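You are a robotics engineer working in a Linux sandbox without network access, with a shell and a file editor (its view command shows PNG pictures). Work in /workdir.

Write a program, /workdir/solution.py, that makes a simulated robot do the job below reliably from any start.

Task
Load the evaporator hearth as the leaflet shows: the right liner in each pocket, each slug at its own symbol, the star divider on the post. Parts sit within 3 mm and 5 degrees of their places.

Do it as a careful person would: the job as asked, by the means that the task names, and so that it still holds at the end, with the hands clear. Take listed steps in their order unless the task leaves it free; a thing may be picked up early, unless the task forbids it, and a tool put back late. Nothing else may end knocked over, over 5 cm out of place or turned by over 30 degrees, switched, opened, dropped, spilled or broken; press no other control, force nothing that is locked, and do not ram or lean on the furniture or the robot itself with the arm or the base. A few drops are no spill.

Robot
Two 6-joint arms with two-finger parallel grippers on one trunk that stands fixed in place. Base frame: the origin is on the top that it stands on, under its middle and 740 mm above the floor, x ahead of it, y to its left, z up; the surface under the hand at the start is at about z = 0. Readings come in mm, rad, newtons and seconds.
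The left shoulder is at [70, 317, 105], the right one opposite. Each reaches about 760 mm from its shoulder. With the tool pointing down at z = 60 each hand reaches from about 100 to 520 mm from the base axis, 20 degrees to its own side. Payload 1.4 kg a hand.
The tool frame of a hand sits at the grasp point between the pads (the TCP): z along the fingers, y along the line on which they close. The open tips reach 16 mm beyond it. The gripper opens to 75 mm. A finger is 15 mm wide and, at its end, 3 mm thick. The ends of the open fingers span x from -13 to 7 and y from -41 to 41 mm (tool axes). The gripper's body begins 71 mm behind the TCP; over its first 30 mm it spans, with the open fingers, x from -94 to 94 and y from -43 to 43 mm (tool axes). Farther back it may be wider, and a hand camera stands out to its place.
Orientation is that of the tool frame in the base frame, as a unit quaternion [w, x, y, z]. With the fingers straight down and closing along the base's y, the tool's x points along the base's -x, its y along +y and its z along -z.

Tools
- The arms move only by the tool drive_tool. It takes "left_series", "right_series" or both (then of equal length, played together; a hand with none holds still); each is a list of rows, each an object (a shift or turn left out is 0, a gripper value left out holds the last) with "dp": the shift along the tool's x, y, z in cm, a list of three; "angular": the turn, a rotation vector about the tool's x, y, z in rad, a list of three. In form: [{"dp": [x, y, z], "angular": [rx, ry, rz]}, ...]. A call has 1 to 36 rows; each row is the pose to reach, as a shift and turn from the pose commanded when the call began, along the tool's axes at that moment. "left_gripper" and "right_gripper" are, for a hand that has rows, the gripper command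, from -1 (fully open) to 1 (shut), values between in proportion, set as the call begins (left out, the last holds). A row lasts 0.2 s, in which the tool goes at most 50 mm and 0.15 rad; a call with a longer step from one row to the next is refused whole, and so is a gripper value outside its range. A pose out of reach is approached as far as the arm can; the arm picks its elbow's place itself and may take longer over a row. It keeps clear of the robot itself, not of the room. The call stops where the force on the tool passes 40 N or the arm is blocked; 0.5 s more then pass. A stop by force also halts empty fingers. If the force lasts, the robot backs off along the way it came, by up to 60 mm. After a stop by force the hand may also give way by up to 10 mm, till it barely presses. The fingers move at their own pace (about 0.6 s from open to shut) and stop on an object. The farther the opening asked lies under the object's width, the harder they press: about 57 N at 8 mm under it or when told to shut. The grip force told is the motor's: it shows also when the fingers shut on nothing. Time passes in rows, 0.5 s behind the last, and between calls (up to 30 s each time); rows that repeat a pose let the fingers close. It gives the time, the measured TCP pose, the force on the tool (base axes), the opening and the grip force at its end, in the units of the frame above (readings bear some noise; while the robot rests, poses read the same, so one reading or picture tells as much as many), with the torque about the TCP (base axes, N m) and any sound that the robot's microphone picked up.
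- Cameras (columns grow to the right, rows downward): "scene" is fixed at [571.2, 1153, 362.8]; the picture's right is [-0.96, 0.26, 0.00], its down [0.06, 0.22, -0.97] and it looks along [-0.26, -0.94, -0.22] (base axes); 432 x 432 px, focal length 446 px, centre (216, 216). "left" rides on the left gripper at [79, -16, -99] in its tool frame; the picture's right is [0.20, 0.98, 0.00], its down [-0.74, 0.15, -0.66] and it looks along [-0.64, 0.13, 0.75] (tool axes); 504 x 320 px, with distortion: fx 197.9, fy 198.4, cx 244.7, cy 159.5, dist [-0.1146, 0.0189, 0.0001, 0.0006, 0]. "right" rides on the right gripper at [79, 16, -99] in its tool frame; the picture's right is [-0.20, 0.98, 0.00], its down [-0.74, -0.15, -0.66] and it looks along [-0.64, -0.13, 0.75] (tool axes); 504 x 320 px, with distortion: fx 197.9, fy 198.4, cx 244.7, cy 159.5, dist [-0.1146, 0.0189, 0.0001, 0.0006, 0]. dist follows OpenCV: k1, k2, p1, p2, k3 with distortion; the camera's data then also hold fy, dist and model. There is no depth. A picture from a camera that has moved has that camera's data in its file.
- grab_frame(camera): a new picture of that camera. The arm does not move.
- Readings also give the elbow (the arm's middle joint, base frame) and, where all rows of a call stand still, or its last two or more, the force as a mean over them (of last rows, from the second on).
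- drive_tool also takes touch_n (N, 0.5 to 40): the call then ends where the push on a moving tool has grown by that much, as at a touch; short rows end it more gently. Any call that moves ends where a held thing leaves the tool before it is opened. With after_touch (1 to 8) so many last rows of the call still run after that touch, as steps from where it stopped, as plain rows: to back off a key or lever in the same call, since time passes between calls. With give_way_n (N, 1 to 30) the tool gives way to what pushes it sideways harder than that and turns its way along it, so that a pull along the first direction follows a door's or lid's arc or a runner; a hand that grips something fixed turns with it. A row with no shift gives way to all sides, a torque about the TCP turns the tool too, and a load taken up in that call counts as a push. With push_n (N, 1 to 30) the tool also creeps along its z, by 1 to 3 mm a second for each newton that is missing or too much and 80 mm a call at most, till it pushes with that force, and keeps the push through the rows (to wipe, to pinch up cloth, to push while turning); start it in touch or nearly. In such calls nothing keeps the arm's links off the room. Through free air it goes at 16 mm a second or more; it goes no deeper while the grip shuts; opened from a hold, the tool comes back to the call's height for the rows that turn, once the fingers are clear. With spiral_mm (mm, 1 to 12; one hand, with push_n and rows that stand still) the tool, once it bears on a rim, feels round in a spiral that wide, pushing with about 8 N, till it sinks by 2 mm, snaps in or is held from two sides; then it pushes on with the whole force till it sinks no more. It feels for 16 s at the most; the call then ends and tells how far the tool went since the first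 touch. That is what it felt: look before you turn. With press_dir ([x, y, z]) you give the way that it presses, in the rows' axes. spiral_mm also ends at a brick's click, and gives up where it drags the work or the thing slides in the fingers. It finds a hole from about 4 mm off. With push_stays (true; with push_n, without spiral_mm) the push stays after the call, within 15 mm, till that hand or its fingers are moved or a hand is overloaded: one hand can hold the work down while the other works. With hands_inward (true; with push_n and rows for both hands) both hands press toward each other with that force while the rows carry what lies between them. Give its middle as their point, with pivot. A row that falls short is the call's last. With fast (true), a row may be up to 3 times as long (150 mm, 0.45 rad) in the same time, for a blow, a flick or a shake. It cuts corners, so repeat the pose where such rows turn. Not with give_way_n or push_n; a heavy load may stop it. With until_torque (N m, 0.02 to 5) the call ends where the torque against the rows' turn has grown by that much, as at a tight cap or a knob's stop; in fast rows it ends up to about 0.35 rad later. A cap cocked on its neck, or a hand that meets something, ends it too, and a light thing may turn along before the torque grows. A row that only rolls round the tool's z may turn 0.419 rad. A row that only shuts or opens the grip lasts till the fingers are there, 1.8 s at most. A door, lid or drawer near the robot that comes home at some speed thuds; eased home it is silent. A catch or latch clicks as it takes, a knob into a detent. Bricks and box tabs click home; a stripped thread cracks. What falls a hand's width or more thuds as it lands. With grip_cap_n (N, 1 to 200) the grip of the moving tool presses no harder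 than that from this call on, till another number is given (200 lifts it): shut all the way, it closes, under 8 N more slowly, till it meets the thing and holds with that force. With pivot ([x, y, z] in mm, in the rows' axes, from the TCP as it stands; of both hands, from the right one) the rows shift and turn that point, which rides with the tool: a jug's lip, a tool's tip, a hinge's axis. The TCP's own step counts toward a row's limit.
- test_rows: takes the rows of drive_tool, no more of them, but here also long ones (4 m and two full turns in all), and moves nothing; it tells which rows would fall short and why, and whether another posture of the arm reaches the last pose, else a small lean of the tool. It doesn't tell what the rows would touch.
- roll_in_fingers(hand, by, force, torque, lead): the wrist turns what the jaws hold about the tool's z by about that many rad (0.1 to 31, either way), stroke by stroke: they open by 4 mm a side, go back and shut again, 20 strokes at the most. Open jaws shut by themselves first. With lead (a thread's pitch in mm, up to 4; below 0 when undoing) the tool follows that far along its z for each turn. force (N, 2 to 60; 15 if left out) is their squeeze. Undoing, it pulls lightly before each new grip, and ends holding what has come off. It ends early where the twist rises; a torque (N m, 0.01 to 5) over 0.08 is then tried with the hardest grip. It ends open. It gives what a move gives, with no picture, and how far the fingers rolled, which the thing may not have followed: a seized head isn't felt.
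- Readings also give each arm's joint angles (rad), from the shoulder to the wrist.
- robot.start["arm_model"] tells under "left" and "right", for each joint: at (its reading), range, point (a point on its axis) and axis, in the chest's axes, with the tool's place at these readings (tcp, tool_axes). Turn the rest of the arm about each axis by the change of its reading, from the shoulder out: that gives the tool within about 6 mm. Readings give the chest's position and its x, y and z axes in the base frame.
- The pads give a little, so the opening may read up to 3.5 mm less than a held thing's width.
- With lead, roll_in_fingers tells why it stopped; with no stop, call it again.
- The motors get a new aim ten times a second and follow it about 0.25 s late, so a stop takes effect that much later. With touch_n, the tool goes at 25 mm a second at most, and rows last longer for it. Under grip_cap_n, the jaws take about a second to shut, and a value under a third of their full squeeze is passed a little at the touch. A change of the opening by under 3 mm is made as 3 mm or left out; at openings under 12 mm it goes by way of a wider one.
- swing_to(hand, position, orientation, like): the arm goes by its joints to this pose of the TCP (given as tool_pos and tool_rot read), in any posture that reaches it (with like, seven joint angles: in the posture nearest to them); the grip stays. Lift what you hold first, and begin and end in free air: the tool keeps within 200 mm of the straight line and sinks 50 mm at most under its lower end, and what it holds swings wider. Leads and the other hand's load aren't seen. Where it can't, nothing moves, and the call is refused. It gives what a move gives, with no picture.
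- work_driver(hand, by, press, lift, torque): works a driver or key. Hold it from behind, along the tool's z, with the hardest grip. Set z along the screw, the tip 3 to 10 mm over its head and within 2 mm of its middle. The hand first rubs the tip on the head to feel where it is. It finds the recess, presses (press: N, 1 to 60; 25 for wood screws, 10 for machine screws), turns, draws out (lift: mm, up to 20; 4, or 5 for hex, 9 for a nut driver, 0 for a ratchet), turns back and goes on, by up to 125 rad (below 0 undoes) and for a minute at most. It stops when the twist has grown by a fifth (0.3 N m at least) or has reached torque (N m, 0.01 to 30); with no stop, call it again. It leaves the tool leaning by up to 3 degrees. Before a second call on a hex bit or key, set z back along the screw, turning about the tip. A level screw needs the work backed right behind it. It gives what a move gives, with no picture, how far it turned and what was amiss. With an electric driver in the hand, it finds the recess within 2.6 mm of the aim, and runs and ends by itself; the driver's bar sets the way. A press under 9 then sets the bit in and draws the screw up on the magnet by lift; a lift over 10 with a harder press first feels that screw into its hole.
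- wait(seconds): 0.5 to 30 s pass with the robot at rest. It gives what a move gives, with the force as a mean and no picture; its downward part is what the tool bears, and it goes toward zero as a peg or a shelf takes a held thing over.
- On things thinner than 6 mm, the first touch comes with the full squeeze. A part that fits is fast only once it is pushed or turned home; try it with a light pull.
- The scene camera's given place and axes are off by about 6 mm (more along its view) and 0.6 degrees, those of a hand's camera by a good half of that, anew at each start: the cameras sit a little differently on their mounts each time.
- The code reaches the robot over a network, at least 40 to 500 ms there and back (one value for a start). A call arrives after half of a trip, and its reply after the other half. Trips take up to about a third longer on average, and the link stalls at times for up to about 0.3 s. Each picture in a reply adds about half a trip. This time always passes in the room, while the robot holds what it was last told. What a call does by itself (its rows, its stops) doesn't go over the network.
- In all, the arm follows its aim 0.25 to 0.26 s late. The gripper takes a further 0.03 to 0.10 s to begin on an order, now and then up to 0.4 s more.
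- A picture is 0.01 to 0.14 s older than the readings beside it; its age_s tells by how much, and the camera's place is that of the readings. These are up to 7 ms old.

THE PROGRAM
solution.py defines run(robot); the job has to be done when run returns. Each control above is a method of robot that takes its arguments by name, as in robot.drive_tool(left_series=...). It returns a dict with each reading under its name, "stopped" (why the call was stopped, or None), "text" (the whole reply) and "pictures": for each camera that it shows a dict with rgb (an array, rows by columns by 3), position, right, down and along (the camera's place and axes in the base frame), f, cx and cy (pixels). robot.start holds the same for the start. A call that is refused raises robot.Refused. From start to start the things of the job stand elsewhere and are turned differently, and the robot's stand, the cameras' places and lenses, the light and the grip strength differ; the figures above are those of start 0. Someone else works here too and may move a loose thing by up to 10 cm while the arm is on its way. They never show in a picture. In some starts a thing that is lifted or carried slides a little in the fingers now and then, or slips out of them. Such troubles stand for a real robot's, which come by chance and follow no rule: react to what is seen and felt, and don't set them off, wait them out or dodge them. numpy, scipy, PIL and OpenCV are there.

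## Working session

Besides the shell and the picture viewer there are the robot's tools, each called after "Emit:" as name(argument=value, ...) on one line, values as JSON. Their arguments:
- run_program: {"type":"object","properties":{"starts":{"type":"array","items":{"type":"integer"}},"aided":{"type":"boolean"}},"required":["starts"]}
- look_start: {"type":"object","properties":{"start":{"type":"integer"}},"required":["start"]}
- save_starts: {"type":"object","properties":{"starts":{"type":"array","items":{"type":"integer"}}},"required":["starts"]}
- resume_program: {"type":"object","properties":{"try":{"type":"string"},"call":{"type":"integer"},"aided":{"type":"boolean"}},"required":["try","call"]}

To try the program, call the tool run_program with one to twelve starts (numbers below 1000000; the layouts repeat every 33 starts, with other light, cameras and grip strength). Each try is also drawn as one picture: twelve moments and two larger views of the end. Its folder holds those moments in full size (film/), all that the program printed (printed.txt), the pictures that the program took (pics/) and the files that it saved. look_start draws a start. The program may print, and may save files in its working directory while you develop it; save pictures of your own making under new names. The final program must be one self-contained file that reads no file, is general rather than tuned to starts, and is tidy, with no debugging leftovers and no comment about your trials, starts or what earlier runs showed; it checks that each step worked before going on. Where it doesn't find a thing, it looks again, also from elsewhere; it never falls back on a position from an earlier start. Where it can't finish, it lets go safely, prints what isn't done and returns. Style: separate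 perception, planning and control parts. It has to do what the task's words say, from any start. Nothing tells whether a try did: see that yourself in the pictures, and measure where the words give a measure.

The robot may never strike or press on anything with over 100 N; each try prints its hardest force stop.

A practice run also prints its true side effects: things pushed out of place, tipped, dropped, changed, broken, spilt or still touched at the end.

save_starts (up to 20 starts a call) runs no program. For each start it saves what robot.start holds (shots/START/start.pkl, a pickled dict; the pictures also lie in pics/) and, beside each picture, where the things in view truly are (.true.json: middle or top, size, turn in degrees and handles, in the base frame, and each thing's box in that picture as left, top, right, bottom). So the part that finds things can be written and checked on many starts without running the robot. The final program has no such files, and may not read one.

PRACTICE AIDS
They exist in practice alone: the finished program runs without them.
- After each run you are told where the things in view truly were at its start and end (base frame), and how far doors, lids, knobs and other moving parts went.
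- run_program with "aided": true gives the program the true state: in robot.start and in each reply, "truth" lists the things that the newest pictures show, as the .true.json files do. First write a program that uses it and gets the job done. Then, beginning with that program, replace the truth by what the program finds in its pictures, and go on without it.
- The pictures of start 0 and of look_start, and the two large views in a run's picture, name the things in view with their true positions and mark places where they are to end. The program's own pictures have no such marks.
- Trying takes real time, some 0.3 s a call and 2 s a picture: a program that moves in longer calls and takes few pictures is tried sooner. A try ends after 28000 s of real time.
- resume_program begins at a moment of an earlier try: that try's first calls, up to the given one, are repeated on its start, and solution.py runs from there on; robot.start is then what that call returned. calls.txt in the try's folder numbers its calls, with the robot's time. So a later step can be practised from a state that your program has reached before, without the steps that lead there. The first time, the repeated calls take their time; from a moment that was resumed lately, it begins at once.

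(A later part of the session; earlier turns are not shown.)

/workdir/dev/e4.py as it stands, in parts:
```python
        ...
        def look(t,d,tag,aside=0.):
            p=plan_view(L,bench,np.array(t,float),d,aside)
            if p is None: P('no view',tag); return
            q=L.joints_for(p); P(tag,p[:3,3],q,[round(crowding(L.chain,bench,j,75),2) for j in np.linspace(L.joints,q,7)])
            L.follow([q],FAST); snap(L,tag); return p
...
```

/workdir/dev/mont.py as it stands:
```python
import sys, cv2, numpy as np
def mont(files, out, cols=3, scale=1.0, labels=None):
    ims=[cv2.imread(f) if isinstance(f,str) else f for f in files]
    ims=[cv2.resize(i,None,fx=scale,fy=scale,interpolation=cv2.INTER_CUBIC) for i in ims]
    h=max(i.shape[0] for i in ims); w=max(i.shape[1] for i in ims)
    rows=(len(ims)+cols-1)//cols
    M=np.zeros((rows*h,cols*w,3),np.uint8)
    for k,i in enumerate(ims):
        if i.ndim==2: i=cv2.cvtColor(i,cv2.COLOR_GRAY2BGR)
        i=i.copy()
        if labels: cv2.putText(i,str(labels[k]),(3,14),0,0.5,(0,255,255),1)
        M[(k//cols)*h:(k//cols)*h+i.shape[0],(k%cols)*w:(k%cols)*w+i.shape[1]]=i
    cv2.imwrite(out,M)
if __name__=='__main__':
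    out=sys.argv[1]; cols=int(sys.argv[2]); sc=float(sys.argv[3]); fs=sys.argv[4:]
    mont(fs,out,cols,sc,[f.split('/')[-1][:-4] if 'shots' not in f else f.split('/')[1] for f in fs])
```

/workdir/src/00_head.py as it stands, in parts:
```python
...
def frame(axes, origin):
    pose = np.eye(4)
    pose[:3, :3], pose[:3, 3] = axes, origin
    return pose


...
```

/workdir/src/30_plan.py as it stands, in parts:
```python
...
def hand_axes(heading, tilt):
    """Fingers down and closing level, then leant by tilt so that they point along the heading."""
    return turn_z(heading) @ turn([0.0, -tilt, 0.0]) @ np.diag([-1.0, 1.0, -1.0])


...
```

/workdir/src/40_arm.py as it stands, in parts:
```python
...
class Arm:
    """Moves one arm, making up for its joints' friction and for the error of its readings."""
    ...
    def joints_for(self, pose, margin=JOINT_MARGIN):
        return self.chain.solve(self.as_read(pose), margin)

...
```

View /workdir/view/a.png

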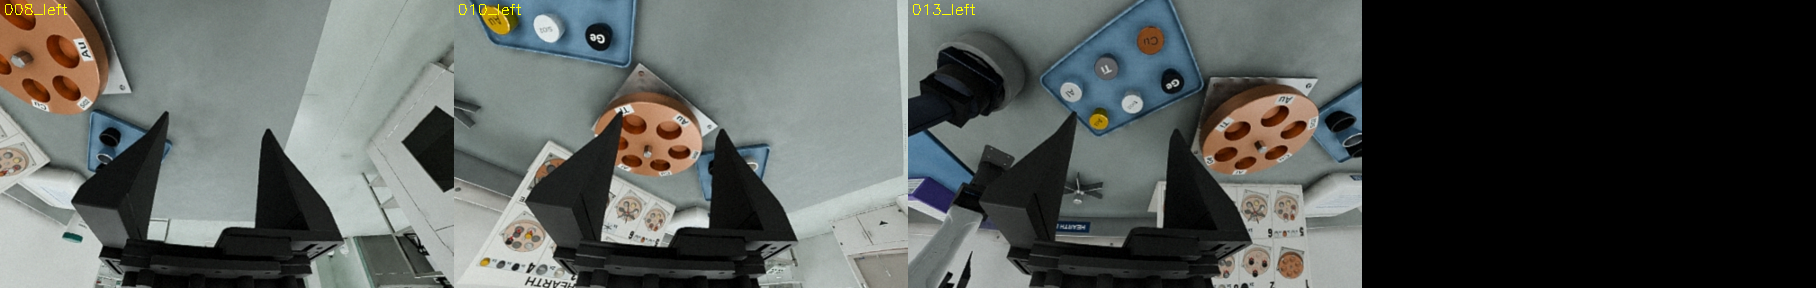

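```bash
cd /workdir && ls src dev runs && cat src/00_head.py src/10_view.py
```

```text
dev:
base.py
core.py
e1.py
e2.py
e3.py
e4.py
f1.py
f2.py
kin.pkl
m1.py
m2.py
m3.py
m4.py
mont.py
z.py

runs:
003_start1
004_start3
005_start3
006_start11
007_start3
007_start36
007_start69
008_start0

src:
00_head.py
10_view.py
30_plan.py
40_arm.py
"""Loads the evaporator hearth: six liners, six slugs and the star divider.

The arm's readings are only good to some millimetres and degrees, so every pick and every
placement is steered by the hand's camera, which sees fingers, part and target in one picture.
Lengths are in mm, angles in rad, poses are 4 x 4 matrices in the base frame.
"""

import itertools
from dataclasses import dataclass, field

import cv2
import numpy as np
from scipy.spatial.transform import Rotation

# ======================================================================================
# The job and its things
# ======================================================================================

SYMBOLS = ("Au", "Ti", "Ge", "Al", "Cu", "SiO2")  # anticlockwise round the hearth
LINERS = ("graphite", "alumina", "molybdenum")
LEAFLET_STEPS = (  # (part, symbol of its pocket), in the leaflet's order; the divider follows
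    ("graphite", "Al"), ("graphite", "Ti"), ("graphite", "SiO2"),
    ("alumina", "Ge"), ("molybdenum", "Cu"), ("molybdenum", "Au"),
    ("Ge", "Ge"), ("Ti", "Ti"), ("Au", "Au"),
    ("Al", "Al"), ("Cu", "Cu"), ("SiO2", "SiO2"),
)

HEARTH_RADIUS, HEARTH_TOP = 88.0, 56.0
POCKET_RING, POCKET_RADIUS, POCKET_FLOOR = 52.0, 18.5, 41.0
LABEL_INNER, LABEL_OUTER, LABEL_WIDTH = 74.5, 86.5, 24.0
POST_RADIUS, POST_TOP = 7.5, 72.0
TRAY_SIZES = {"liner": (230.0, 160.0), "slug": (200.0, 140.0)}
TRAY_FLOOR, TRAY_RIM = 4.0, 12.0
LINER_BORE = 15.6
BLADE_REACH, BLADE_HEIGHT, BLADE_THICKNESS, HUB_RADIUS = 70.0, 18.0, 2.0, 13.0
LEAFLET_WIDTH, LEAFLET_DEPTH, LEAFLET_HEIGHT, LEAFLET_LEAN = 420.0, 193.0, 265.0, 0.47


@dataclass(frozen=True)
class Shape:
    """A kind of part. Its frame sits at the middle of its foot."""

    name: str
    radius: float  # where it is gripped
    foot: float  # radius of its foot
    height: float
    seat: float  # height of its foot in the loaded hearth
    bite: float  # how far the fingertips reach below its top


LINER = Shape("liner", 19.0, 14.0, 23.0, POCKET_FLOOR, 7.0)
SLUG = Shape("slug", 15.0, 10.5, 24.0, POCKET_FLOOR + 3.0, 6.0)
DIVIDER = Shape("divider", 11.0, HUB_RADIUS, 46.0, HEARTH_TOP, 12.0)


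def shape_of(kind):
    return LINER if kind in LINERS else SLUG if kind in SYMBOLS else DIVIDER


class Trouble(Exception):
    """A step did not work."""


# ======================================================================================
# Geometry
# ======================================================================================

UP = np.array([0.0, 0.0, 1.0])
SIXTH = np.pi / 3


def turn(vector):
    return cv2.Rodrigues(np.asarray(vector, float))[0]


def turn_z(angle):
    return turn(angle * UP)


def turn_vector(axes):
    return Rotation.from_matrix(axes).as_rotvec()


def frame(axes, origin):
    pose = np.eye(4)
    pose[:3, :3], pose[:3, 3] = axes, origin
    return pose


def standing(place, yaw=0.0, height=0.0):
    """The pose of an upright thing."""
    return frame(turn_z(yaw), [place[0], place[1], height])


def shifted(pose, shift):
    return frame(pose[:3, :3], pose[:3, 3] + shift)


def inverse(pose):
    return frame(pose[:3, :3].T, -pose[:3, :3].T @ pose[:3, 3])


def carry(pose, points):
    return np.asarray(points) @ pose[:3, :3].T + pose[:3, 3]


def unit(vectors):
    return vectors / (np.linalg.norm(vectors, axis=-1, keepdims=True) + 1e-12)


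def direction(angle):
    return np.stack([np.cos(angle), np.sin(angle)], -1)


def wrap(angle, period=2 * np.pi):
    return (angle + period / 2) % period - period / 2


def yaw_of(pose):
    return np.arctan2(pose[1, 0] - pose[0, 1], pose[0, 0] + pose[1, 1])


def tilt_of(pose):
    return np.arccos(np.clip(pose[2, 2], -1.0, 1.0))


def apart(one, other):
    """The distance between two poses, seen from above."""
    return np.linalg.norm(one[:2, 3] - other[:2, 3])


def grid(reach, step, first=(1.0, 0.0, 0.0), second=(0.0, 1.0, 0.0)):
    """Shifts that fill a square spanned by two directions."""
    steps = np.arange(-round(reach / step), round(reach / step) + 1) * step
    return np.array(list(itertools.product(steps, steps))) @ np.array([first, second])


def pocket_place(symbol):
    """The middle of a pocket in the hearth's frame."""
    return POCKET_RING * direction(SYMBOLS.index(symbol) * SIXTH)


# ======================================================================================
# Perception: outlines and their fit to a picture
# ======================================================================================
# An outline has one row for each point on an edge: its place, the edge's direction (the thing
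# lies to the left, seen from the camera) and the tint that the thing has more of than its ground.

ANY = np.zeros(3)
BRIGHT = np.full(3, 0.58)
BLUISH = np.array([-1.4, 0.0, 1.4])


def ring(radius, height, tint=ANY, centre=(0.0, 0.0), count=48):
    out = direction(np.arange(count) * 2 * np.pi / count)
    flat = np.zeros(count)
    return np.c_[centre + radius * out, flat + height, -out[:, 1], out[:, 0], flat, np.tile(tint, (count, 1))]


def stroke(start, end, count, tint=ANY):
    start, end = np.asarray(start, float), np.asarray(end, float)
    share = (np.arange(count)[:, None] + 1) / (count + 1)
    return np.c_[start + share * (end - start), np.tile(np.r_[unit(end - start), tint], (count, 1))]


def moved(pose, outline):
    return np.c_[carry(pose, outline[:, :3]), outline[:, 3:6] @ pose[:3, :3].T, outline[:, 6:]]


def facing(outline, eye):
    """For level edges: the sine of the angle at which the wall under each point shows to the eye."""
    return np.sum(np.cross(outline[:, 3:6], UP) * unit(eye - outline[:, :3]), axis=1)


@dataclass
class Fit:
    motion: np.ndarray  # takes the outline to where the picture shows it
    quality: float  # share of the visible points that lie on a clear edge
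    seen: float  # share of the points that are visible
    spread: np.ndarray  # standard deviations of shift and turn


class View:
    """A picture and the pose of the camera that took it."""

    def __init__(self, picture, pose, balance=1.0):
        self.pose = pose
        self.rgb = (np.asarray(picture["rgb"]) * balance / 255).astype(np.float32)
        self.focal = np.array([picture["f"], picture.get("fy", picture["f"])])
        self.middle = np.array([picture["cx"], picture["cy"]])
        self.distortion = np.array(picture.get("dist", np.zeros(5)), float)
        smooth = cv2.GaussianBlur(self.rgb, (0, 0), 0.6)
        self.slopes = [cv2.Scharr(smooth, -1, *order, scale=1 / 32) for order in ((1, 0), (0, 1))]
        self.free = np.zeros(self.rgb.shape[:2], np.uint8)
        self.free[2:-2, 2:-2] = 1

    @property
    def eye(self):
        return self.pose[:3, 3]

    def pixels(self, points):
        local = (np.asarray(points) - self.eye) @ self.pose[:3, :3]
        depth = np.maximum(local[..., 2], 0.3 * np.linalg.norm(local, axis=-1))
        x, y = local[..., 0] / depth, local[..., 1] / depth
        k1, k2, p1, p2, _ = self.distortion
        r2 = x * x + y * y
        gain = 1 + k1 * r2 + k2 * r2 * r2
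        bent = np.stack([x * gain + 2 * p1 * x * y + p2 * (r2 + 2 * x * x),
                         y * gain + p1 * (r2 + 2 * y * y) + 2 * p2 * x * y], -1)
        return bent * self.focal + self.middle

    @staticmethod
    def sample(image, pixels, mode=cv2.INTER_LINEAR):
        return cv2.remap(image, pixels.astype(np.float32), None, mode)

    def colours(self, points):
        """The colours at a table of points, and whether each is in sight."""
        pixels = self.pixels(points)
        return self.sample(self.rgb, pixels), self.sample(self.free, pixels, cv2.INTER_NEAREST) > 0

    def plan(self, pose, reach, step):
        """The picture redrawn on the x-y plane of a pose: colours, visibility and places."""
        x, y = (np.arange(-r, r + step / 2, step) for r in np.broadcast_to(reach, 2))
        places = carry(pose, np.dstack([*np.meshgrid(x, y), np.zeros((len(y), len(x)))]))
        return (*self.colours(places), places)

    def hide(self, corners, margin=2):
        """Marks what lies behind a convex body as out of sight."""
        hull = cv2.convexHull(np.round(self.pixels(corners)).astype(np.int32))
        cv2.fillConvexPoly(self.free, hull, 0)
        cv2.polylines(self.free, [hull], True, 0, 2 * margin - 1)

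    def trace(self, outline):
        """Where an outline's points show, and their outward normals in the picture."""
        at = self.pixels(outline[:, :3])
        along = unit(self.pixels(outline[:, :3] + 0.1 * outline[:, 3:6]) - at)
        return at, np.c_[-along[:, 1], along[:, 0]]

    def strength(self, pixels, normal, tint):
        """How steeply the colour changes across each edge, at several pixels for each."""
        slope = sum(self.sample(image, pixels, cv2.INTER_CUBIC) * normal[:, axis, None, None]
                    for axis, image in enumerate(self.slopes))
        signed = np.maximum(-np.einsum("nkc,nc->nk", slope, tint), 0.0)
        return np.where(tint.any(1)[:, None], signed, np.linalg.norm(slope, axis=2))

    def search(self, outline, shifts):
        """The shift that lays an outline best on the picture's edges, and its score."""
        _, normal = self.trace(outline)
        pixels = self.pixels(outline[:, None, :3] + shifts)
        across = self.strength(pixels, normal, outline[:, 6:]) ** 2
        along = self.strength(pixels, normal[:, ::-1] * [1, -1], 0 * outline[:, 6:]) ** 2
        free = self.sample(self.free, pixels, cv2.INTER_NEAREST)
        score = (free * across / (across + 4 * along + 0.03 ** 2)).sum(0) / (free.sum(0) + 0.1 * len(outline))
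        return shifts[score.argmax()], score.max()

    def edges(self, at, normal, tint, reach):
        """For each point: how far off the nearest clear edge is, its weight, and whether it is in sight."""
        steps = np.arange(-reach - 0.5, reach + 0.51, 0.5)
        pixels = at[:, None] + normal[:, None] * steps[:, None]
        strength = self.strength(pixels, normal, tint)
        free = self.sample(self.free, pixels, cv2.INTER_NEAREST) > 0
        before, here, after = strength[:, :-2], strength[:, 1:-1], strength[:, 2:]
        peak = (here >= before) & (here > after) & (here > 0.01) & free[:, 1:-1]
        best = np.argmax(peak * here * np.exp(-(steps[1:-1] / reach) ** 2), axis=1)
        before, here, after, peak = (a[np.arange(len(at)), best] for a in (before, here, after, peak))
        offset = steps[best + 1] + peak * 0.25 * (after - before) / (np.abs(2 * here - before - after) + 1e-9)
        seen = free[:, len(steps) // 2]
        return offset, seen * peak * here ** 2 / (here ** 2 + 0.03 ** 2), seen

    def fit(self, outline, pivot, spread, reaches=(3, 2, 1.5, 1.5)):
        """Moves an outline onto the edges; spread says how freely it shifts and turns in the pivot's axes."""
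        local = moved(inverse(pivot), outline)
        prior = np.diag(1 / np.square(spread))
        step = np.zeros(6)
        for reach in reaches:
            pose = pivot @ frame(turn(step[3:]), step[:3])
            placed = moved(pose, local)
            at, normal = self.trace(placed)
            offset, weight, seen = self.edges(at, normal, local[:, 6:], reach)
            by_shift = np.stack([10 * np.sum((self.pixels(placed[:, :3] + 0.1 * axis) - at) * normal, axis=1)
                                 for axis in pose[:3, :3].T], axis=1)
            slope = np.c_[by_shift, np.cross(local[:, :3], by_shift)]
            change = np.zeros(6)
            for width in np.array([1.0, 0.7, 0.5, 0.4]) * reach:
                trust = weight / (1 + ((offset - slope @ change) / width) ** 2) ** 2 / (0.5 * reach) ** 2
                information = slope.T @ (trust[:, None] * slope) + prior
                change = np.linalg.solve(information, slope.T @ (trust * offset) - prior @ step)
            step += change
        agreeing = weight * (np.abs(offset - slope @ change) < 1.0)
        return Fit(pivot @ frame(turn(step[3:]), step[:3]) @ inverse(pivot), agreeing.sum() / max(seen.sum(), 1),
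                   seen.mean(), np.sqrt(np.diag(np.linalg.inv(information))))


# ======================================================================================
# Perception: the hand in its own camera
# ======================================================================================

FINGER_END = 14.1


def finger_corners(side, opening):
    """The corners of both fingers' silhouettes in the tool frame; side is 1 for the left hand, else -1."""
    end = [[-7.4, 0, FINGER_END], [5.6, 0, FINGER_END], [5.6, 2.7, FINGER_END], [5.6, 7.5, -12.6], [5.6, 23.2, -50.1]]
    near = np.array([[-49.9, 1.4, -45], *end, [5.6, 25.8, -61.9], [-40, 25.8, -61.9]])
    far = np.array([[-49.9, 0.0, -45], *end, [5.6, 23.0, -70.5], [-20, 23.0, -70.5]])
    return [(corners + [0, opening / 2, 0]) * [1, sign, 1] for corners, sign in ((near, -side), (far, side))]


def nominal_mount(side):
    axes = np.array([[0.2025, -0.7386, -0.643], [0.9793, 0.1527, 0.133], [0.0, -0.6566, 0.7543]])
    mirrored = np.diag([1, side, 1]) @ axes @ np.diag([side, 1, 1])
    return frame(turn(turn_vector(mirrored)), [78.6, -16.1 * side, -99.5])


def find_mount(picture, side, opening):
    """The camera's true pose in the tool frame, from where it sees the fingers; None if it can't."""
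    view = View(picture, nominal_mount(side))
    outline = np.vstack([stroke(*(start, end)[::sign], count, -BRIGHT)
                         for corners, sign in zip(finger_corners(side, opening), (side, -side))
                         for start, end, count in zip(corners, corners[1:], (14, 2, 2, 5, 12, 3, 5))])
    fit = view.fit(outline, view.pose, [2.5, 2.5, 5, 0.004, 0.004, 0.004], (18, 14, 10, 6, 4, 2, 1.5, 1, 1))
    return inverse(fit.motion) @ view.pose if fit.quality > 0.6 else None


def hide_hand(view, tool, side, opening):
    for corners in finger_corners(side, opening):
        view.hide(carry(tool, corners[:5]))
        view.hide(carry(tool, corners[[0, 4, 5, 6, 7]]))
    view.hide(carry(tool, list(itertools.product((-90, 6), (-60, 0, 60), (-66, -130)))))


def find_balance(pictures):
    """Gains that take the colour cast out of a camera's pictures of a mostly grey room."""
    colours = np.vstack([np.asarray(picture["rgb"])[::4, ::4].reshape(-1, 3) for picture in pictures]).astype(float)
    colours = colours[(colours.min(1) > 70) & (colours.max(1) < 245)]
    return 1 / np.median(colours / colours.mean(1, keepdims=True), axis=0)
```

```bash
cd /workdir && cat src/30_plan.py src/40_arm.py dev/e4.py
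```

```text
# ======================================================================================
# Planning
# ======================================================================================

JOINTS = [0, 1, 3, 4, 5, 6]  # the readings that belong to real joints
JOINT_MARGIN = 0.06


@dataclass
class Part:
    kind: str
    pose: np.ndarray


@dataclass
class Bench:
    """What is known of the things on the bench."""

    hearth: np.ndarray = None
    leaflet: np.ndarray = None
    trays: dict = field(default_factory=dict)
    loose: list = field(default_factory=list)  # parts that have been seen outside their places
    loaded: list = field(default_factory=list)  # the leaflet's steps that are done


class Chain:
    """The kinematics of one arm."""

    def __init__(self, model, chest):
        self.rest = np.array(model["at"])[JOINTS]
        self.low, self.high = np.array(model["range"])[JOINTS].T
        self.points = np.array(model["point"])[JOINTS] + chest
        self.axes = unit(np.array(model["axis"])[JOINTS])
        self.tool = frame(turn(turn_vector(np.array(model["tool_axes"]).T)), np.array(model["tcp"]) + chest)
        self.foot = self.points[0, :2]

    def bearing(self, place):
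        return np.arctan2(place[1] - self.foot[1], place[0] - self.foot[0])

    def links(self, joints):
        """The tool's pose, and a point on and the direction of each joint's axis."""
        pose, points, axes = np.eye(4), [], []
        for point, axis, angle in zip(self.points, self.axes, joints - self.rest):
            points.append(carry(pose, point))
            axes.append(pose[:3, :3] @ axis)
            rotation = turn(axis * angle)
            pose = pose @ frame(rotation, point - rotation @ point)
        return pose @ self.tool, np.array(points), np.array(axes)

    def pose(self, joints):
        return self.links(joints)[0]

    def step(self, joints, start, goal):
        """The change of the joints that takes the tool from one pose to another nearby."""
        pose, points, axes = self.links(joints)
        slope = np.r_[np.cross(axes, pose[:3, 3] - points).T, 200 * axes.T]
        miss = np.r_[goal[:3, 3] - start[:3, 3], 200 * turn_vector(goal[:3, :3] @ start[:3, :3].T)]
        return np.linalg.solve(slope.T @ slope + 10 * np.eye(6), slope.T @ miss)

    def solve(self, goal, margin=JOINT_MARGIN):
        """The joint angles for a pose, elbow up; None if it is out of reach."""
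        swing = self.bearing(carry(goal, [-44, 0, -165])) - self.bearing(self.points[3])
        joints = np.array([self.rest[0] + self.axes[0, 2] * swing, 0.4, 1.5, 1.0, np.pi / 2, 0.0])
        for _ in range(25):
            change = self.step(joints, self.pose(joints), goal)
            joints += change / max(1.0, np.abs(change).max() / 0.5)
            if np.abs(change).max() < 1e-4:
                inside = np.all((joints > self.low + margin) & (joints < self.high - margin))
                exact = np.linalg.norm(self.pose(joints)[:3, 3] - goal[:3, 3]) < 0.2
                return joints if inside and exact and joints[2] > 0.35 + 3 * margin else None
        return None

    def balls(self, joints, opening):
        """Balls (x, y, z, radius) that cover the hand, and others that cover the wrist and forearm."""
        pose, points, _ = self.links(joints)
        finger = np.array([[2, 1.5, 11, 4], [-4, 1.5, 11, 4], [0, 3, 0, 6], [-11, 3, 0, 6], [-3, 6, -16, 10],
                           [-20, 4, -16, 10], [-18, 8, -40, 24], [-10, 8, -60, 22], [-55, 4, -64, 24]])
        finger = finger + [0, opening / 2, 0, 0]
        body = [[x, y, -86, 30] for x in (-20, -70) for y in (-28, 28)]
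        hand = np.vstack([finger, finger * [1, -1, 1, 1], body, [[-44, 0, -135, 38], [30, 0, -112, 18]],
                          [[86, y, -106, 26] for y in (-16, 16)]])
        hand[:, :3] = carry(pose, hand[:, :3])
        wrist = carry(pose, [-44, 0, -165])
        forearm = [np.r_[points[3] + share * (points[2] - points[3]), 48] for share in np.linspace(0, 1, 6)]
        return hand, np.vstack([np.r_[wrist + 1.4 * (points[4] - wrist), 44], *forearm])


def hand_axes(heading, tilt):
    """Fingers down and closing level, then leant by tilt so that they point along the heading."""
    return turn_z(heading) @ turn([0.0, -tilt, 0.0]) @ np.diag([-1.0, 1.0, -1.0])


def gap_to_drum(balls, place, radius, top):
    outside = np.c_[np.linalg.norm(balls[:, :2] - place, axis=1) - radius, balls[:, 2] - top]
    distance = np.linalg.norm(np.maximum(outside, 0), axis=1) + np.minimum(outside.max(1), 0)
    return np.min(distance - balls[:, 3])


def gap_to_rod(balls, start, end, radius):
    along = np.subtract(end, start)
    share = np.clip((balls[:, :3] - start) @ along / (along @ along), 0, 1)
    return np.min(np.linalg.norm(balls[:, :3] - start - share[:, None] * along, axis=1) - balls[:, 3]) - radius


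def gap_to_leaflet(balls, leaflet):
    x, y, z = carry(inverse(leaflet), balls[:, :3]).T
    front = z * np.sin(LEAFLET_LEAN) - (y + LEAFLET_DEPTH / 2) * np.cos(LEAFLET_LEAN)
    section = np.max([front, y - LEAFLET_DEPTH / 2, z - LEAFLET_HEIGHT], axis=0)
    outside = np.c_[np.abs(x) - LEAFLET_WIDTH / 2, section]
    return np.min(np.linalg.norm(np.maximum(outside, 0), axis=1) + np.minimum(outside.max(1), 0) - balls[:, 3])


def crowding(chain, bench, joints, opening, spared=None):
    """0 where a posture keeps a comfortable distance from everything, 1 or more where it touches."""
    hand, arm = chain.balls(joints, opening)
    both = np.vstack([hand, arm])
    shoulder, elbow = chain.links(joints)[1][1:3]
    gaps = [(np.min(both[:, 2] - both[:, 3]), 2),
            (gap_to_drum(both, (0, 0), 55, 75), 20),
            (gap_to_rod(both, (0, 0, 90), (-130, 0, 600), 36), 20),
            (gap_to_drum(hand, chain.foot, 50, 130), 20),
            (gap_to_rod(hand, shoulder, elbow, 45), 20)]
    if bench.hearth is not None:
        gaps.append((gap_to_drum(both[both[:, 3] > 8], bench.hearth[:2, 3], HEARTH_RADIUS, POST_TOP - 4), 6))
    if bench.leaflet is not None:
        gaps.append((gap_to_leaflet(both, bench.leaflet), 30))
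    for part in bench.loose:
        if part is not spared:
            shape, (x, y, z) = shape_of(part.kind), part.pose[:3, 3]
            gaps.append((gap_to_drum(hand, (x, y), shape.radius, z + shape.height), 6))
            if shape is DIVIDER:
                gaps.append((gap_to_drum(hand, (x, y), BLADE_REACH, z + BLADE_HEIGHT), 6))
    return max(0.0, *(1 - gap / comfortable for gap, comfortable in gaps))


def viewing_pose(target, distance, heading, tilt):
    """The tool's pose from which its camera sees a point clear of the fingers."""
    axes = hand_axes(heading, tilt)
    in_tool = np.array([79.0, 0.0, -99.0]) + distance * unit(np.array([-0.36, 0.0, 0.93]))
    return frame(axes, target - axes @ in_tool)


def plan_view(arm, bench, target, distance, aside=0.0):
    """A free posture that looks down on a point as steeply as the arm can; None if there is none."""
    best = (np.inf, None)
    for cost, tilt, roll in sorted((tilt + 0.6 * abs(roll - aside), tilt, roll)
                                   for tilt in np.arange(0.0, 0.9, 0.1) for roll in np.arange(-1.5, 1.6, 0.3)):
        if cost >= best[0]:
            break
        pose = viewing_pose(target, distance, arm.chain.bearing(target) + roll, tilt)
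        pose[2, 3] = max(pose[2, 3], TRAVEL_HEIGHT)
        joints = arm.joints_for(pose)
        if joints is not None:
            crowd = crowding(arm.chain, bench, joints, 75)
            if crowd < 0.5 and cost + 2 * crowd < best[0]:
                best = (cost + 2 * crowd, pose)
    return best[1]


TRAVEL_HEIGHT = 115.0

# ======================================================================================
# Control: one arm
# ======================================================================================

FRICTION = np.radians([0.3, 0.9, 0.85, 0.65, 0.6, 0.55])  # how far each joint stops short of its aim
SLUGGISHNESS = np.array([0.0, 0.0, 0.0, 0.8, 0.5, 0.5])  # rows by which the wrist trails the other joints
FULL_OPENING = 75.0
FAST, SLOW, CREEP = 32.0, 6.0, 1.5  # mm a row


class Arm:
    """Moves one arm, making up for its joints' friction and for the error of its readings."""

    def __init__(self, robot, hand):
        self.robot, self.hand, self.side = robot, hand, 1 if hand == "left" else -1
        self.chain = Chain(robot.start["arm_model"][hand], np.array(robot.start["chest position"]))
        self.reply = robot.start
        self.aim = None  # the joint angles last commanded, while they are known
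        self.lead = np.array([-FRICTION, FRICTION])  # aim minus angle at rest, after a move down and up
        self.rising = np.zeros(6, int)
        self.lean = np.zeros(3)  # turn from the read to the true tool, in the axes of the arm's plane
        self.rise = 0.0  # the true tool's height over the read one
        self.doubt = np.array([6.0, 0.06, 0.06])  # of the rise and of the lean's level parts
        self.mount = nominal_mount(self.side)
        self.balance = np.ones(3)

    def reading(self, name):
        return np.array(self.reply[f"{self.hand}_{name}"], float)

    @property
    def joints(self):
        return self.reading("joint angles")[JOINTS]

    @property
    def opening(self):
        return float(self.reading("opening"))

    @property
    def read_pose(self):
        return frame(Rotation.from_quat(np.roll(self.reading("tool_rot"), -1)).as_matrix(), self.reading("tool_pos"))

    def lean_at(self, pose):
        return turn(turn_z(self.chain.bearing(pose[:3, 3])) @ self.lean)

    @property
    def pose(self):
        """Where the tool is believed to be."""
        read = self.read_pose
        return frame(self.lean_at(read) @ read[:3, :3], read[:3, 3] + self.rise * UP)

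    def as_read(self, pose):
        return frame(self.lean_at(pose).T @ pose[:3, :3], pose[:3, 3] - self.rise * UP)

    def believe(self, pose):
        """Takes on the height and attitude that a picture has shown the tool to have."""
        read = self.read_pose
        self.lean = turn_z(-self.chain.bearing(read[:3, 3])) @ turn_vector(pose[:3, :3] @ read[:3, :3].T)
        self.rise = pose[2, 3] - read[2, 3]

    def joints_for(self, pose, margin=JOINT_MARGIN):
        return self.chain.solve(self.as_read(pose), margin)

    def picture(self):
        return self.robot.grab_frame(camera=self.hand)["pictures"][self.hand]

    def view(self, picture=None):
        view = View(picture or self.picture(), self.pose @ self.mount, self.balance)
        hide_hand(view, self.pose, self.side, self.opening)
        return view

    def take(self, reply):
        """Keeps a call's readings; the farther the tool went, the less is known of their error."""
        before = self.read_pose
        self.reply = reply
        change = inverse(before) @ self.read_pose
        travel = np.linalg.norm(change[:3, 3]) + 150 * np.linalg.norm(turn_vector(change[:3, :3]))
        self.doubt = np.minimum(np.hypot(self.doubt, (travel + 10) * np.array([0.012, 6e-5, 6e-5])), [6.0, 0.06, 0.06])
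        if reply["stopped"] or "short" in reply["text"]:
            self.aim = None

    def swing(self, joints):
        """Goes through free air to given joint angles, which also makes the aim known."""
        pose = self.chain.pose(joints)
        quaternion = np.roll(Rotation.from_matrix(pose[:3, :3]).as_quat(), 1)
        reply = self.robot.swing_to(hand=self.hand, position=pose[:3, 3].tolist(), orientation=quaternion.tolist(),
                                    like=np.insert(joints, 2, 0.0).tolist())
        self.aim = joints
        self.take(reply)

    def send(self, aims, **options):
        """Drives through a list of joint angles, one for each row."""
        for first in range(0, len(aims), 36):
            batch = aims[first:first + 36]
            start = inverse(self.chain.pose(self.joints if self.aim is None else self.aim))
            steps = [start @ self.chain.pose(aim) for aim in batch]
            rows = [{"dp": (step[:3, 3] / 10).tolist(), "angular": turn_vector(step[:3, :3]).tolist()} for step in steps]
            reply = self.robot.drive_tool(**{f"{self.hand}_series": rows}, **options)
            self.aim = batch[-1]
            self.take(reply)
            if reply["stopped"]:
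                raise Trouble(f"the {self.hand} arm was stopped: {reply['stopped']}")

    def follow(self, waypoints, pace, rest=3):
        """Moves the joints through waypoints, easing in and out, with each aim ahead by the joint's friction."""
        corners = np.array([self.joints, *waypoints])
        fine = np.vstack([corners[:1], *(np.linspace(a, b, 7)[1:] for a, b in zip(corners, corners[1:]))])
        poses = [self.chain.pose(joints) for joints in fine]
        steps = [inverse(a) @ b for a, b in zip(poses, poses[1:])]
        way = np.cumsum([0.0] + [max(np.linalg.norm(step[:3, 3]), 320 * np.linalg.norm(turn_vector(step[:3, :3])))
                                 for step in steps])
        count = int(np.ceil(way[-1] / pace)) + 2
        speed = np.minimum(np.minimum(np.arange(1, count + 1), np.arange(count, 0, -1)), 3.0)
        marks = np.r_[0.0, np.cumsum(speed)] / speed.sum() * way[-1]
        track = np.stack([np.interp(marks, way, column) for column in fine.T], axis=1)
        lead = np.zeros(6) if self.aim is None else self.aim - self.joints
        aims = []
        for last, here, coming in zip(track, track[1:], [*track[2:], track[-1]]):
            moving = np.abs(here - last) > 1e-6
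            self.rising = np.where(moving, here > last, self.rising)
            wanted = np.where(moving, self.lead[self.rising, np.arange(6)], lead)
            lead = wanted if way[-1] < 40 or pace <= SLOW else lead + np.clip(wanted - lead, -0.012, 0.012)
            aims.append(np.clip(here + lead + SLUGGISHNESS * (coming - here), self.chain.low + 0.01, self.chain.high - 0.01))
        self.send(aims + aims[-1:] * rest)

    def settle(self, goal, tolerance, rounds=6):
        """Corrects the joints until the readings put the tool at a nearby pose."""
        goal = self.as_read(goal)
        for _ in range(rounds):
            miss = inverse(self.read_pose) @ goal
            if np.linalg.norm(miss[:3, 3]) < tolerance and np.linalg.norm(turn_vector(miss[:3, :3])) < 0.02:
                break
            lead = self.aim - self.joints
            self.lead[self.rising, np.arange(6)] = np.clip(lead, -3 * FRICTION, 3 * FRICTION)
            change = self.chain.step(self.joints, self.read_pose, goal)
            self.follow([self.joints + change * (np.abs(change) > 0.001 * tolerance)], SLOW, rest=1)

    def line(self, goal, pace, rest=3):
        """Moves the tool straight to a pose."""
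        start = self.pose
        swing = turn_vector(goal[:3, :3] @ start[:3, :3].T)
        shift = goal[:3, 3] - start[:3, 3]
        shares = np.linspace(0, 1, 2 + int(np.linalg.norm(shift) / 20))[1:]
        waypoints = [self.joints_for(frame(turn(s * swing) @ start[:3, :3], start[:3, 3] + s * shift), 0.0) for s in shares]
        if any(joints is None for joints in waypoints):
            raise Trouble(f"the {self.hand} arm can't reach along a straight line")
        self.follow(waypoints, pace, rest)

    def grip(self, opening, rows=3, **options):
        options[f"{self.hand}_gripper"] = float(np.clip(1 - 2 * opening / FULL_OPENING, -1, 1))
        self.send([self.joints if self.aim is None else self.aim] * rows, **options)


import pickle
def run(robot):
    np.set_printoptions(precision=2,suppress=True,linewidth=200)
    out=open('out.txt','w'); LOG=[]
    def P(*a): print(*a,file=out,flush=True)
    L,R=Arm(robot,'left'),Arm(robot,'right'); bench=Bench(); truth={}
    def snap(arm,tag):
        r=robot.grab_frame(camera=arm.hand); p=r['pictures'][arm.hand]
        for x in r['truth']: truth[x['name']]=x
        LOG.append(dict(tag=tag,hand=arm.hand,pic=p,read=arm.read_pose,opening=arm.opening,truth=r['truth'])); return arm.view(p)
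    def polar(arm,az,r,z,t): return frame(hand_axes(az,t),[*(arm.chain.foot+r*direction(az)),z])
    try:
        L.mount=find_mount(robot.start['pictures']['left'],1,75)
        for a in (L,R): a.swing(a.joints)
        R.follow([R.joints_for(polar(R,az,190,190,.5)) for az in (R.chain.bearing(R.pose[:3,3]),-1.5)],FAST,0)
        L.follow([L.joints_for(polar(L,L.chain.bearing(L.pose[:3,3]),190,160,.15))],FAST,0)
        V=[]
        for az in (.5,-.3,-1.1):
            L.follow([L.joints_for(polar(L,az,190,160,.15))],FAST); V.append(snap(L,'sweep'))
        x=truth['leaflet']; bench.leaflet=standing(x['centre'],np.radians(x['yaw']))
        c,ok,pl=V[1].plan(standing((350,200),0,56),300,4); m=((c[...,0]-c[...,2])/(c.sum(2)+.05)>.07)&ok
        k=cv2.circle(np.zeros((45,45),np.float32),(22,22),22,1,-1); s=cv2.filter2D(m.astype(np.float32),-1,k); H=pl.reshape(-1,3)[s.argmax()]; bench.hearth=standing(H); P(H)
        def look(t,d,tag,aside=0.):
            p=plan_view(L,bench,np.array(t,float),d,aside)
            if p is None: P('no view',tag); return
            q=L.joints_for(p); P(tag,p[:3,3],q,[round(crowding(L.chain,bench,j,75),2) for j in np.linspace(L.joints,q,7)])
            L.follow([q],FAST); snap(L,tag); return p
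        look(truth['liner tray']['centre'],270,'liner'); look(truth['liner tray']['centre'],210,'liner')
        p=look(H,220,'hearth')
        rs=np.random.default_rng(0)
        for i in range(3):
            g=frame(hand_axes(L.chain.bearing(H),.2),H+[*rs.uniform(-50,50,2),60])
            for dz in (0,-25):
                g=shifted(g,[0,0,dz]); L.line(g,SLOW if dz else FAST); P('line',L.pose[:3,3]-g[:3,3],np.degrees(L.aim-L.joints))
                for j in range(4):
                    L.settle(g,.4,1); P('   ',L.pose[:3,3]-g[:3,3],np.degrees(L.aim-L.joints))
            snap(L,'hearthlow'); L.line(shifted(g,[0,0,25]),SLOW,0)
        look(truth['slug tray']['centre'],250,'slug')
        look(truth['star divider']['centre'],300,'star'); look(truth['star divider']['centre'],190,'star')
    except Exception as e:
        import traceback; traceback.print_exc(); P(L.reply['text'])
    pickle.dump(dict(start=dict(robot.start),log=LOG),open('log.pkl','wb'))
```

```bash
cd /workdir && cat > dev/lib.py <<'EOF'
import glob,pickle,json,sys,time
exec(''.join(open(f).read() for f in sorted(glob.glob('/workdir/src/*.py'))))
np.set_printoptions(precision=2,suppress=True,linewidth=200)
sys.path.insert(0,'/workdir/dev')
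from mont import mont
class FakeRobot:
    def __init__(s,start): s.start=start
def start(i): return pickle.load(open(f'/workdir/shots/{i}/start.pkl','rb'))
def truth(i):
    t={}
    for f in glob.glob(f'/workdir/shots/{i}/pics/*.true.json'):
        j=json.load(open(f))
        for x in (j if isinstance(j,list) else j.get('things',j.get('truth'))): t[x['name']]=x
    return t
EOF
cat > /tmp/t.py <<'EOF'
exec(open('/workdir/dev/lib.py').read())
L=Arm(FakeRobot(start(0)),'left')
for t in (.2,.3,.4,.5,.6):
    for r in (150,190,230,270):
        zs=[z for z in range(100,400,10) if L.joints_for(frame(hand_axes(0,t),[*(L.chain.foot+[r,0]),z])) is not None]
        if zs:
            p=frame(hand_axes(0,t),[*(L.chain.foot+[r,0]),max(zs)])@L.mount
            e=p[:3,3]; rr=e[0]-L.chain.foot[0]
            print(t,r,min(zs),max(zs),'cam',round(rr),round(e[2]),'sees',round(rr+(e[2]-20)*np.tan(t-.03)),round(rr+(e[2]-20)*np.tan(t+.63)))
print(list(truth(0).items())[:3])
for i in range(33):
    t=truth(i); s=''
    for n in ('liner tray','slug tray','star divider','leaflet'):
        if n in t:
            c=np.array(t[n]['centre'][:2])-L.chain.foot; s+=f"{n[:4]} r{np.hypot(*c):4.0f} az{np.arctan2(c[1],c[0]):5.2f} | "
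    print(i,s)
EOF
python3 /tmp/t.py
```

```text
0.2 150 100 180 cam 53 262 sees 95 318
0.2 190 100 200 cam 93 282 sees 138 380
0.2 230 100 200 cam 133 282 sees 178 420
0.2 270 100 210 cam 173 292 sees 220 471
0.3 150 100 200 cam 46 272 sees 115 383
0.3 190 100 220 cam 86 292 sees 161 450
0.3 230 100 230 cam 126 302 sees 204 503
0.3 270 100 230 cam 166 302 sees 244 543
0.4 150 100 220 cam 39 281 sees 140 474
0.4 190 100 240 cam 79 301 sees 188 547
0.4 230 100 250 cam 119 311 sees 232 604
0.4 270 100 260 cam 159 321 sees 276 660
0.5 150 100 240 cam 33 290 sees 170 605
0.5 190 100 260 cam 73 310 sees 220 687
0.5 230 100 270 cam 113 320 sees 266 748
0.5 270 100 280 cam 153 330 sees 311 810
0.6 150 100 260 cam 29 298 sees 207 812
0.6 190 100 290 cam 69 328 sees 266 937
0.6 230 100 300 cam 109 338 sees 313 1005
0.6 270 100 310 cam 149 348 sees 359 1073
[('molybdenum liner', {'name': 'molybdenum liner', 'centre': [541.0, 409.0, 16.0], 'size': [38.0, 38.0, 23.0], 'yaw': -169.0, 'tilt': 0, 'foot_top_z': [4.0, 27.0]}), ('gold slug', {'name': 'gold slug', 'centre': [172.0, 40.0, 16.0], 'size': [30.0, 30.0, 24.0], 'yaw': -81.0, 'tilt': 0, 'foot_top_z': [4.0, 28.0]}), ('graphite liner', {'name': 'graphite liner', 'centre': [622.0, 353.0, 16.0], 'size': [38.0, 38.0, 23.0], 'yaw': -169.0, 'tilt': 0, 'foot_top_z': [4.0, 27.0], 'box': [79, 235, 96, 250]})]
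0 line r 493 az 0.15 | slug r 216 az-1.09 | star r 545 az-1.17 | leaf r 629 az-0.46 | 
1 line r 502 az 0.23 | slug r 192 az-1.10 | star r 437 az-1.13 | leaf r 573 az-0.42 | 
2 line r 425 az 0.41 | star r 433 az-1.17 | leaf r 585 az-0.50 | 
3 line r 401 az 0.29 | slug r 312 az-1.02 | star r 536 az-1.11 | leaf r 603 az-0.47 | 
4 line r 472 az 0.14 | slug r 229 az-1.08 | star r 502 az-1.18 | leaf r 569 az-0.41 | 
5 slug r 253 az-1.02 | star r 502 az-1.16 | leaf r 615 az-0.54 | 
6 line r 243 az 0.81 | slug r 282 az-1.27 | star r 558 az-0.95 | leaf r 485 az-0.12 | 
7 line r 497 az 0.25 | slug r 246 az-1.10 | star r 509 az-1.25 | leaf r 556 az-0.47 | 
8 line r 470 az-0.02 | slug r 388 az-1.31 | star r 596 az-1.15 | leaf r 623 az-0.61 | 
9 slug r 236 az-1.09 | star r 464 az-1.04 | leaf r 628 az-0.45 | 
10 line r 453 az 0.38 | star r 554 az-1.17 | leaf r 541 az-0.52 | 
11 line r 385 az 0.02 | slug r 393 az-1.25 | star r 620 az-1.20 | leaf r 582 az-0.61 | 
12 line r 442 az 0.12 | slug r 305 az-1.10 | star r 610 az-1.03 | leaf r 553 az-0.45 | 
13 line r 486 az 0.26 | slug r 255 az-1.01 | star r 483 az-1.02 | leaf r 628 az-0.45 | 
14 line r 480 az 0.24 | slug r 223 az-1.13 | star r 539 az-1.17 | leaf r 580 az-0.45 | 
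15 line r 395 az 0.36 | slug r 212 az-1.16 | star r 455 az-1.06 | leaf r 572 az-0.43 | 
16 line r 440 az 0.19 | slug r 207 az-1.10 | star r 507 az-1.16 | leaf r 657 az-0.44 | 
17 line r 442 az 0.03 | slug r 399 az-1.26 | star r 595 az-1.20 | leaf r 608 az-0.62 | 
18 line r 433 az 0.29 | slug r 282 az-1.03 | star r 578 az-1.19 | leaf r 580 az-0.58 | 
19 line r 328 az 0.84 | star r 535 az-0.67 | leaf r 440 az 0.08 | 
20 line r 409 az 0.38 | slug r 217 az-1.20 | star r 453 az-1.29 | leaf r 636 az-0.45 | 
21 line r 456 az 0.23 | slug r 321 az-1.04 | star r 578 az-1.12 | leaf r 582 az-0.48 | 
22 line r 476 az 0.26 | slug r 229 az-1.11 | star r 428 az-1.11 | leaf r 617 az-0.44 | 
23 line r 405 az 0.39 | slug r 255 az-1.12 | star r 538 az-1.17 | leaf r 608 az-0.44 | 
24 line r 475 az 0.21 | slug r 222 az-1.19 | star r 460 az-1.05 | leaf r 614 az-0.44 | 
25 line r 455 az 0.38 | slug r 181 az-1.01 | star r 491 az-1.11 | leaf r 620 az-0.45 | 
26 line r 414 az 0.06 | slug r 377 az-1.18 | star r 657 az-1.13 | leaf r 580 az-0.61 | 
27 slug r 223 az-0.96 | star r 451 az-1.24 | leaf r 604 az-0.51 | 
28 line r 418 az 0.35 | slug r 272 az-0.98 | star r 475 az-1.09 | leaf r 583 az-0.48 | 
29 line r 476 az 0.33 | slug r 212 az-1.06 | star r 465 az-1.07 | leaf r 628 az-0.45 | 
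30 line r 521 az 0.15 | slug r 341 az-1.00 | star r 548 az-1.10 | leaf r 619 az-0.45 | 
31 line r 445 az 0.25 | slug r 268 az-1.00 | star r 528 az-1.21 | leaf r 530 az-0.45 | 
32 line r 427 az 0.35 | slug r 233 az-1.08 | star r 454 az-1.18 | leaf r 554 az-0.45 | 
```

```bash
cd /workdir && python3 - <<'EOF'
s=open('dev/e4.py').read()
s=s.replace("truth={}","truth={x['name']:x for x in robot.start['truth']}")
s=s.replace("190,160,.15","190,230,.45").replace("for az in (.5,-.3,-1.1):","for az in (.5,-.3,-1.1):")
s=s.replace("look(truth['liner tray']['centre'],270,'liner'); look(truth['liner tray']['centre'],210,'liner')","look(truth['liner tray']['centre'],270,'liner'); look(truth['liner tray']['centre'],200,'liner')")
open('dev/e4.py','w').write(s)
EOF
cat src/*.py dev/e4.py > solution.py
```

```text
(no output)
```

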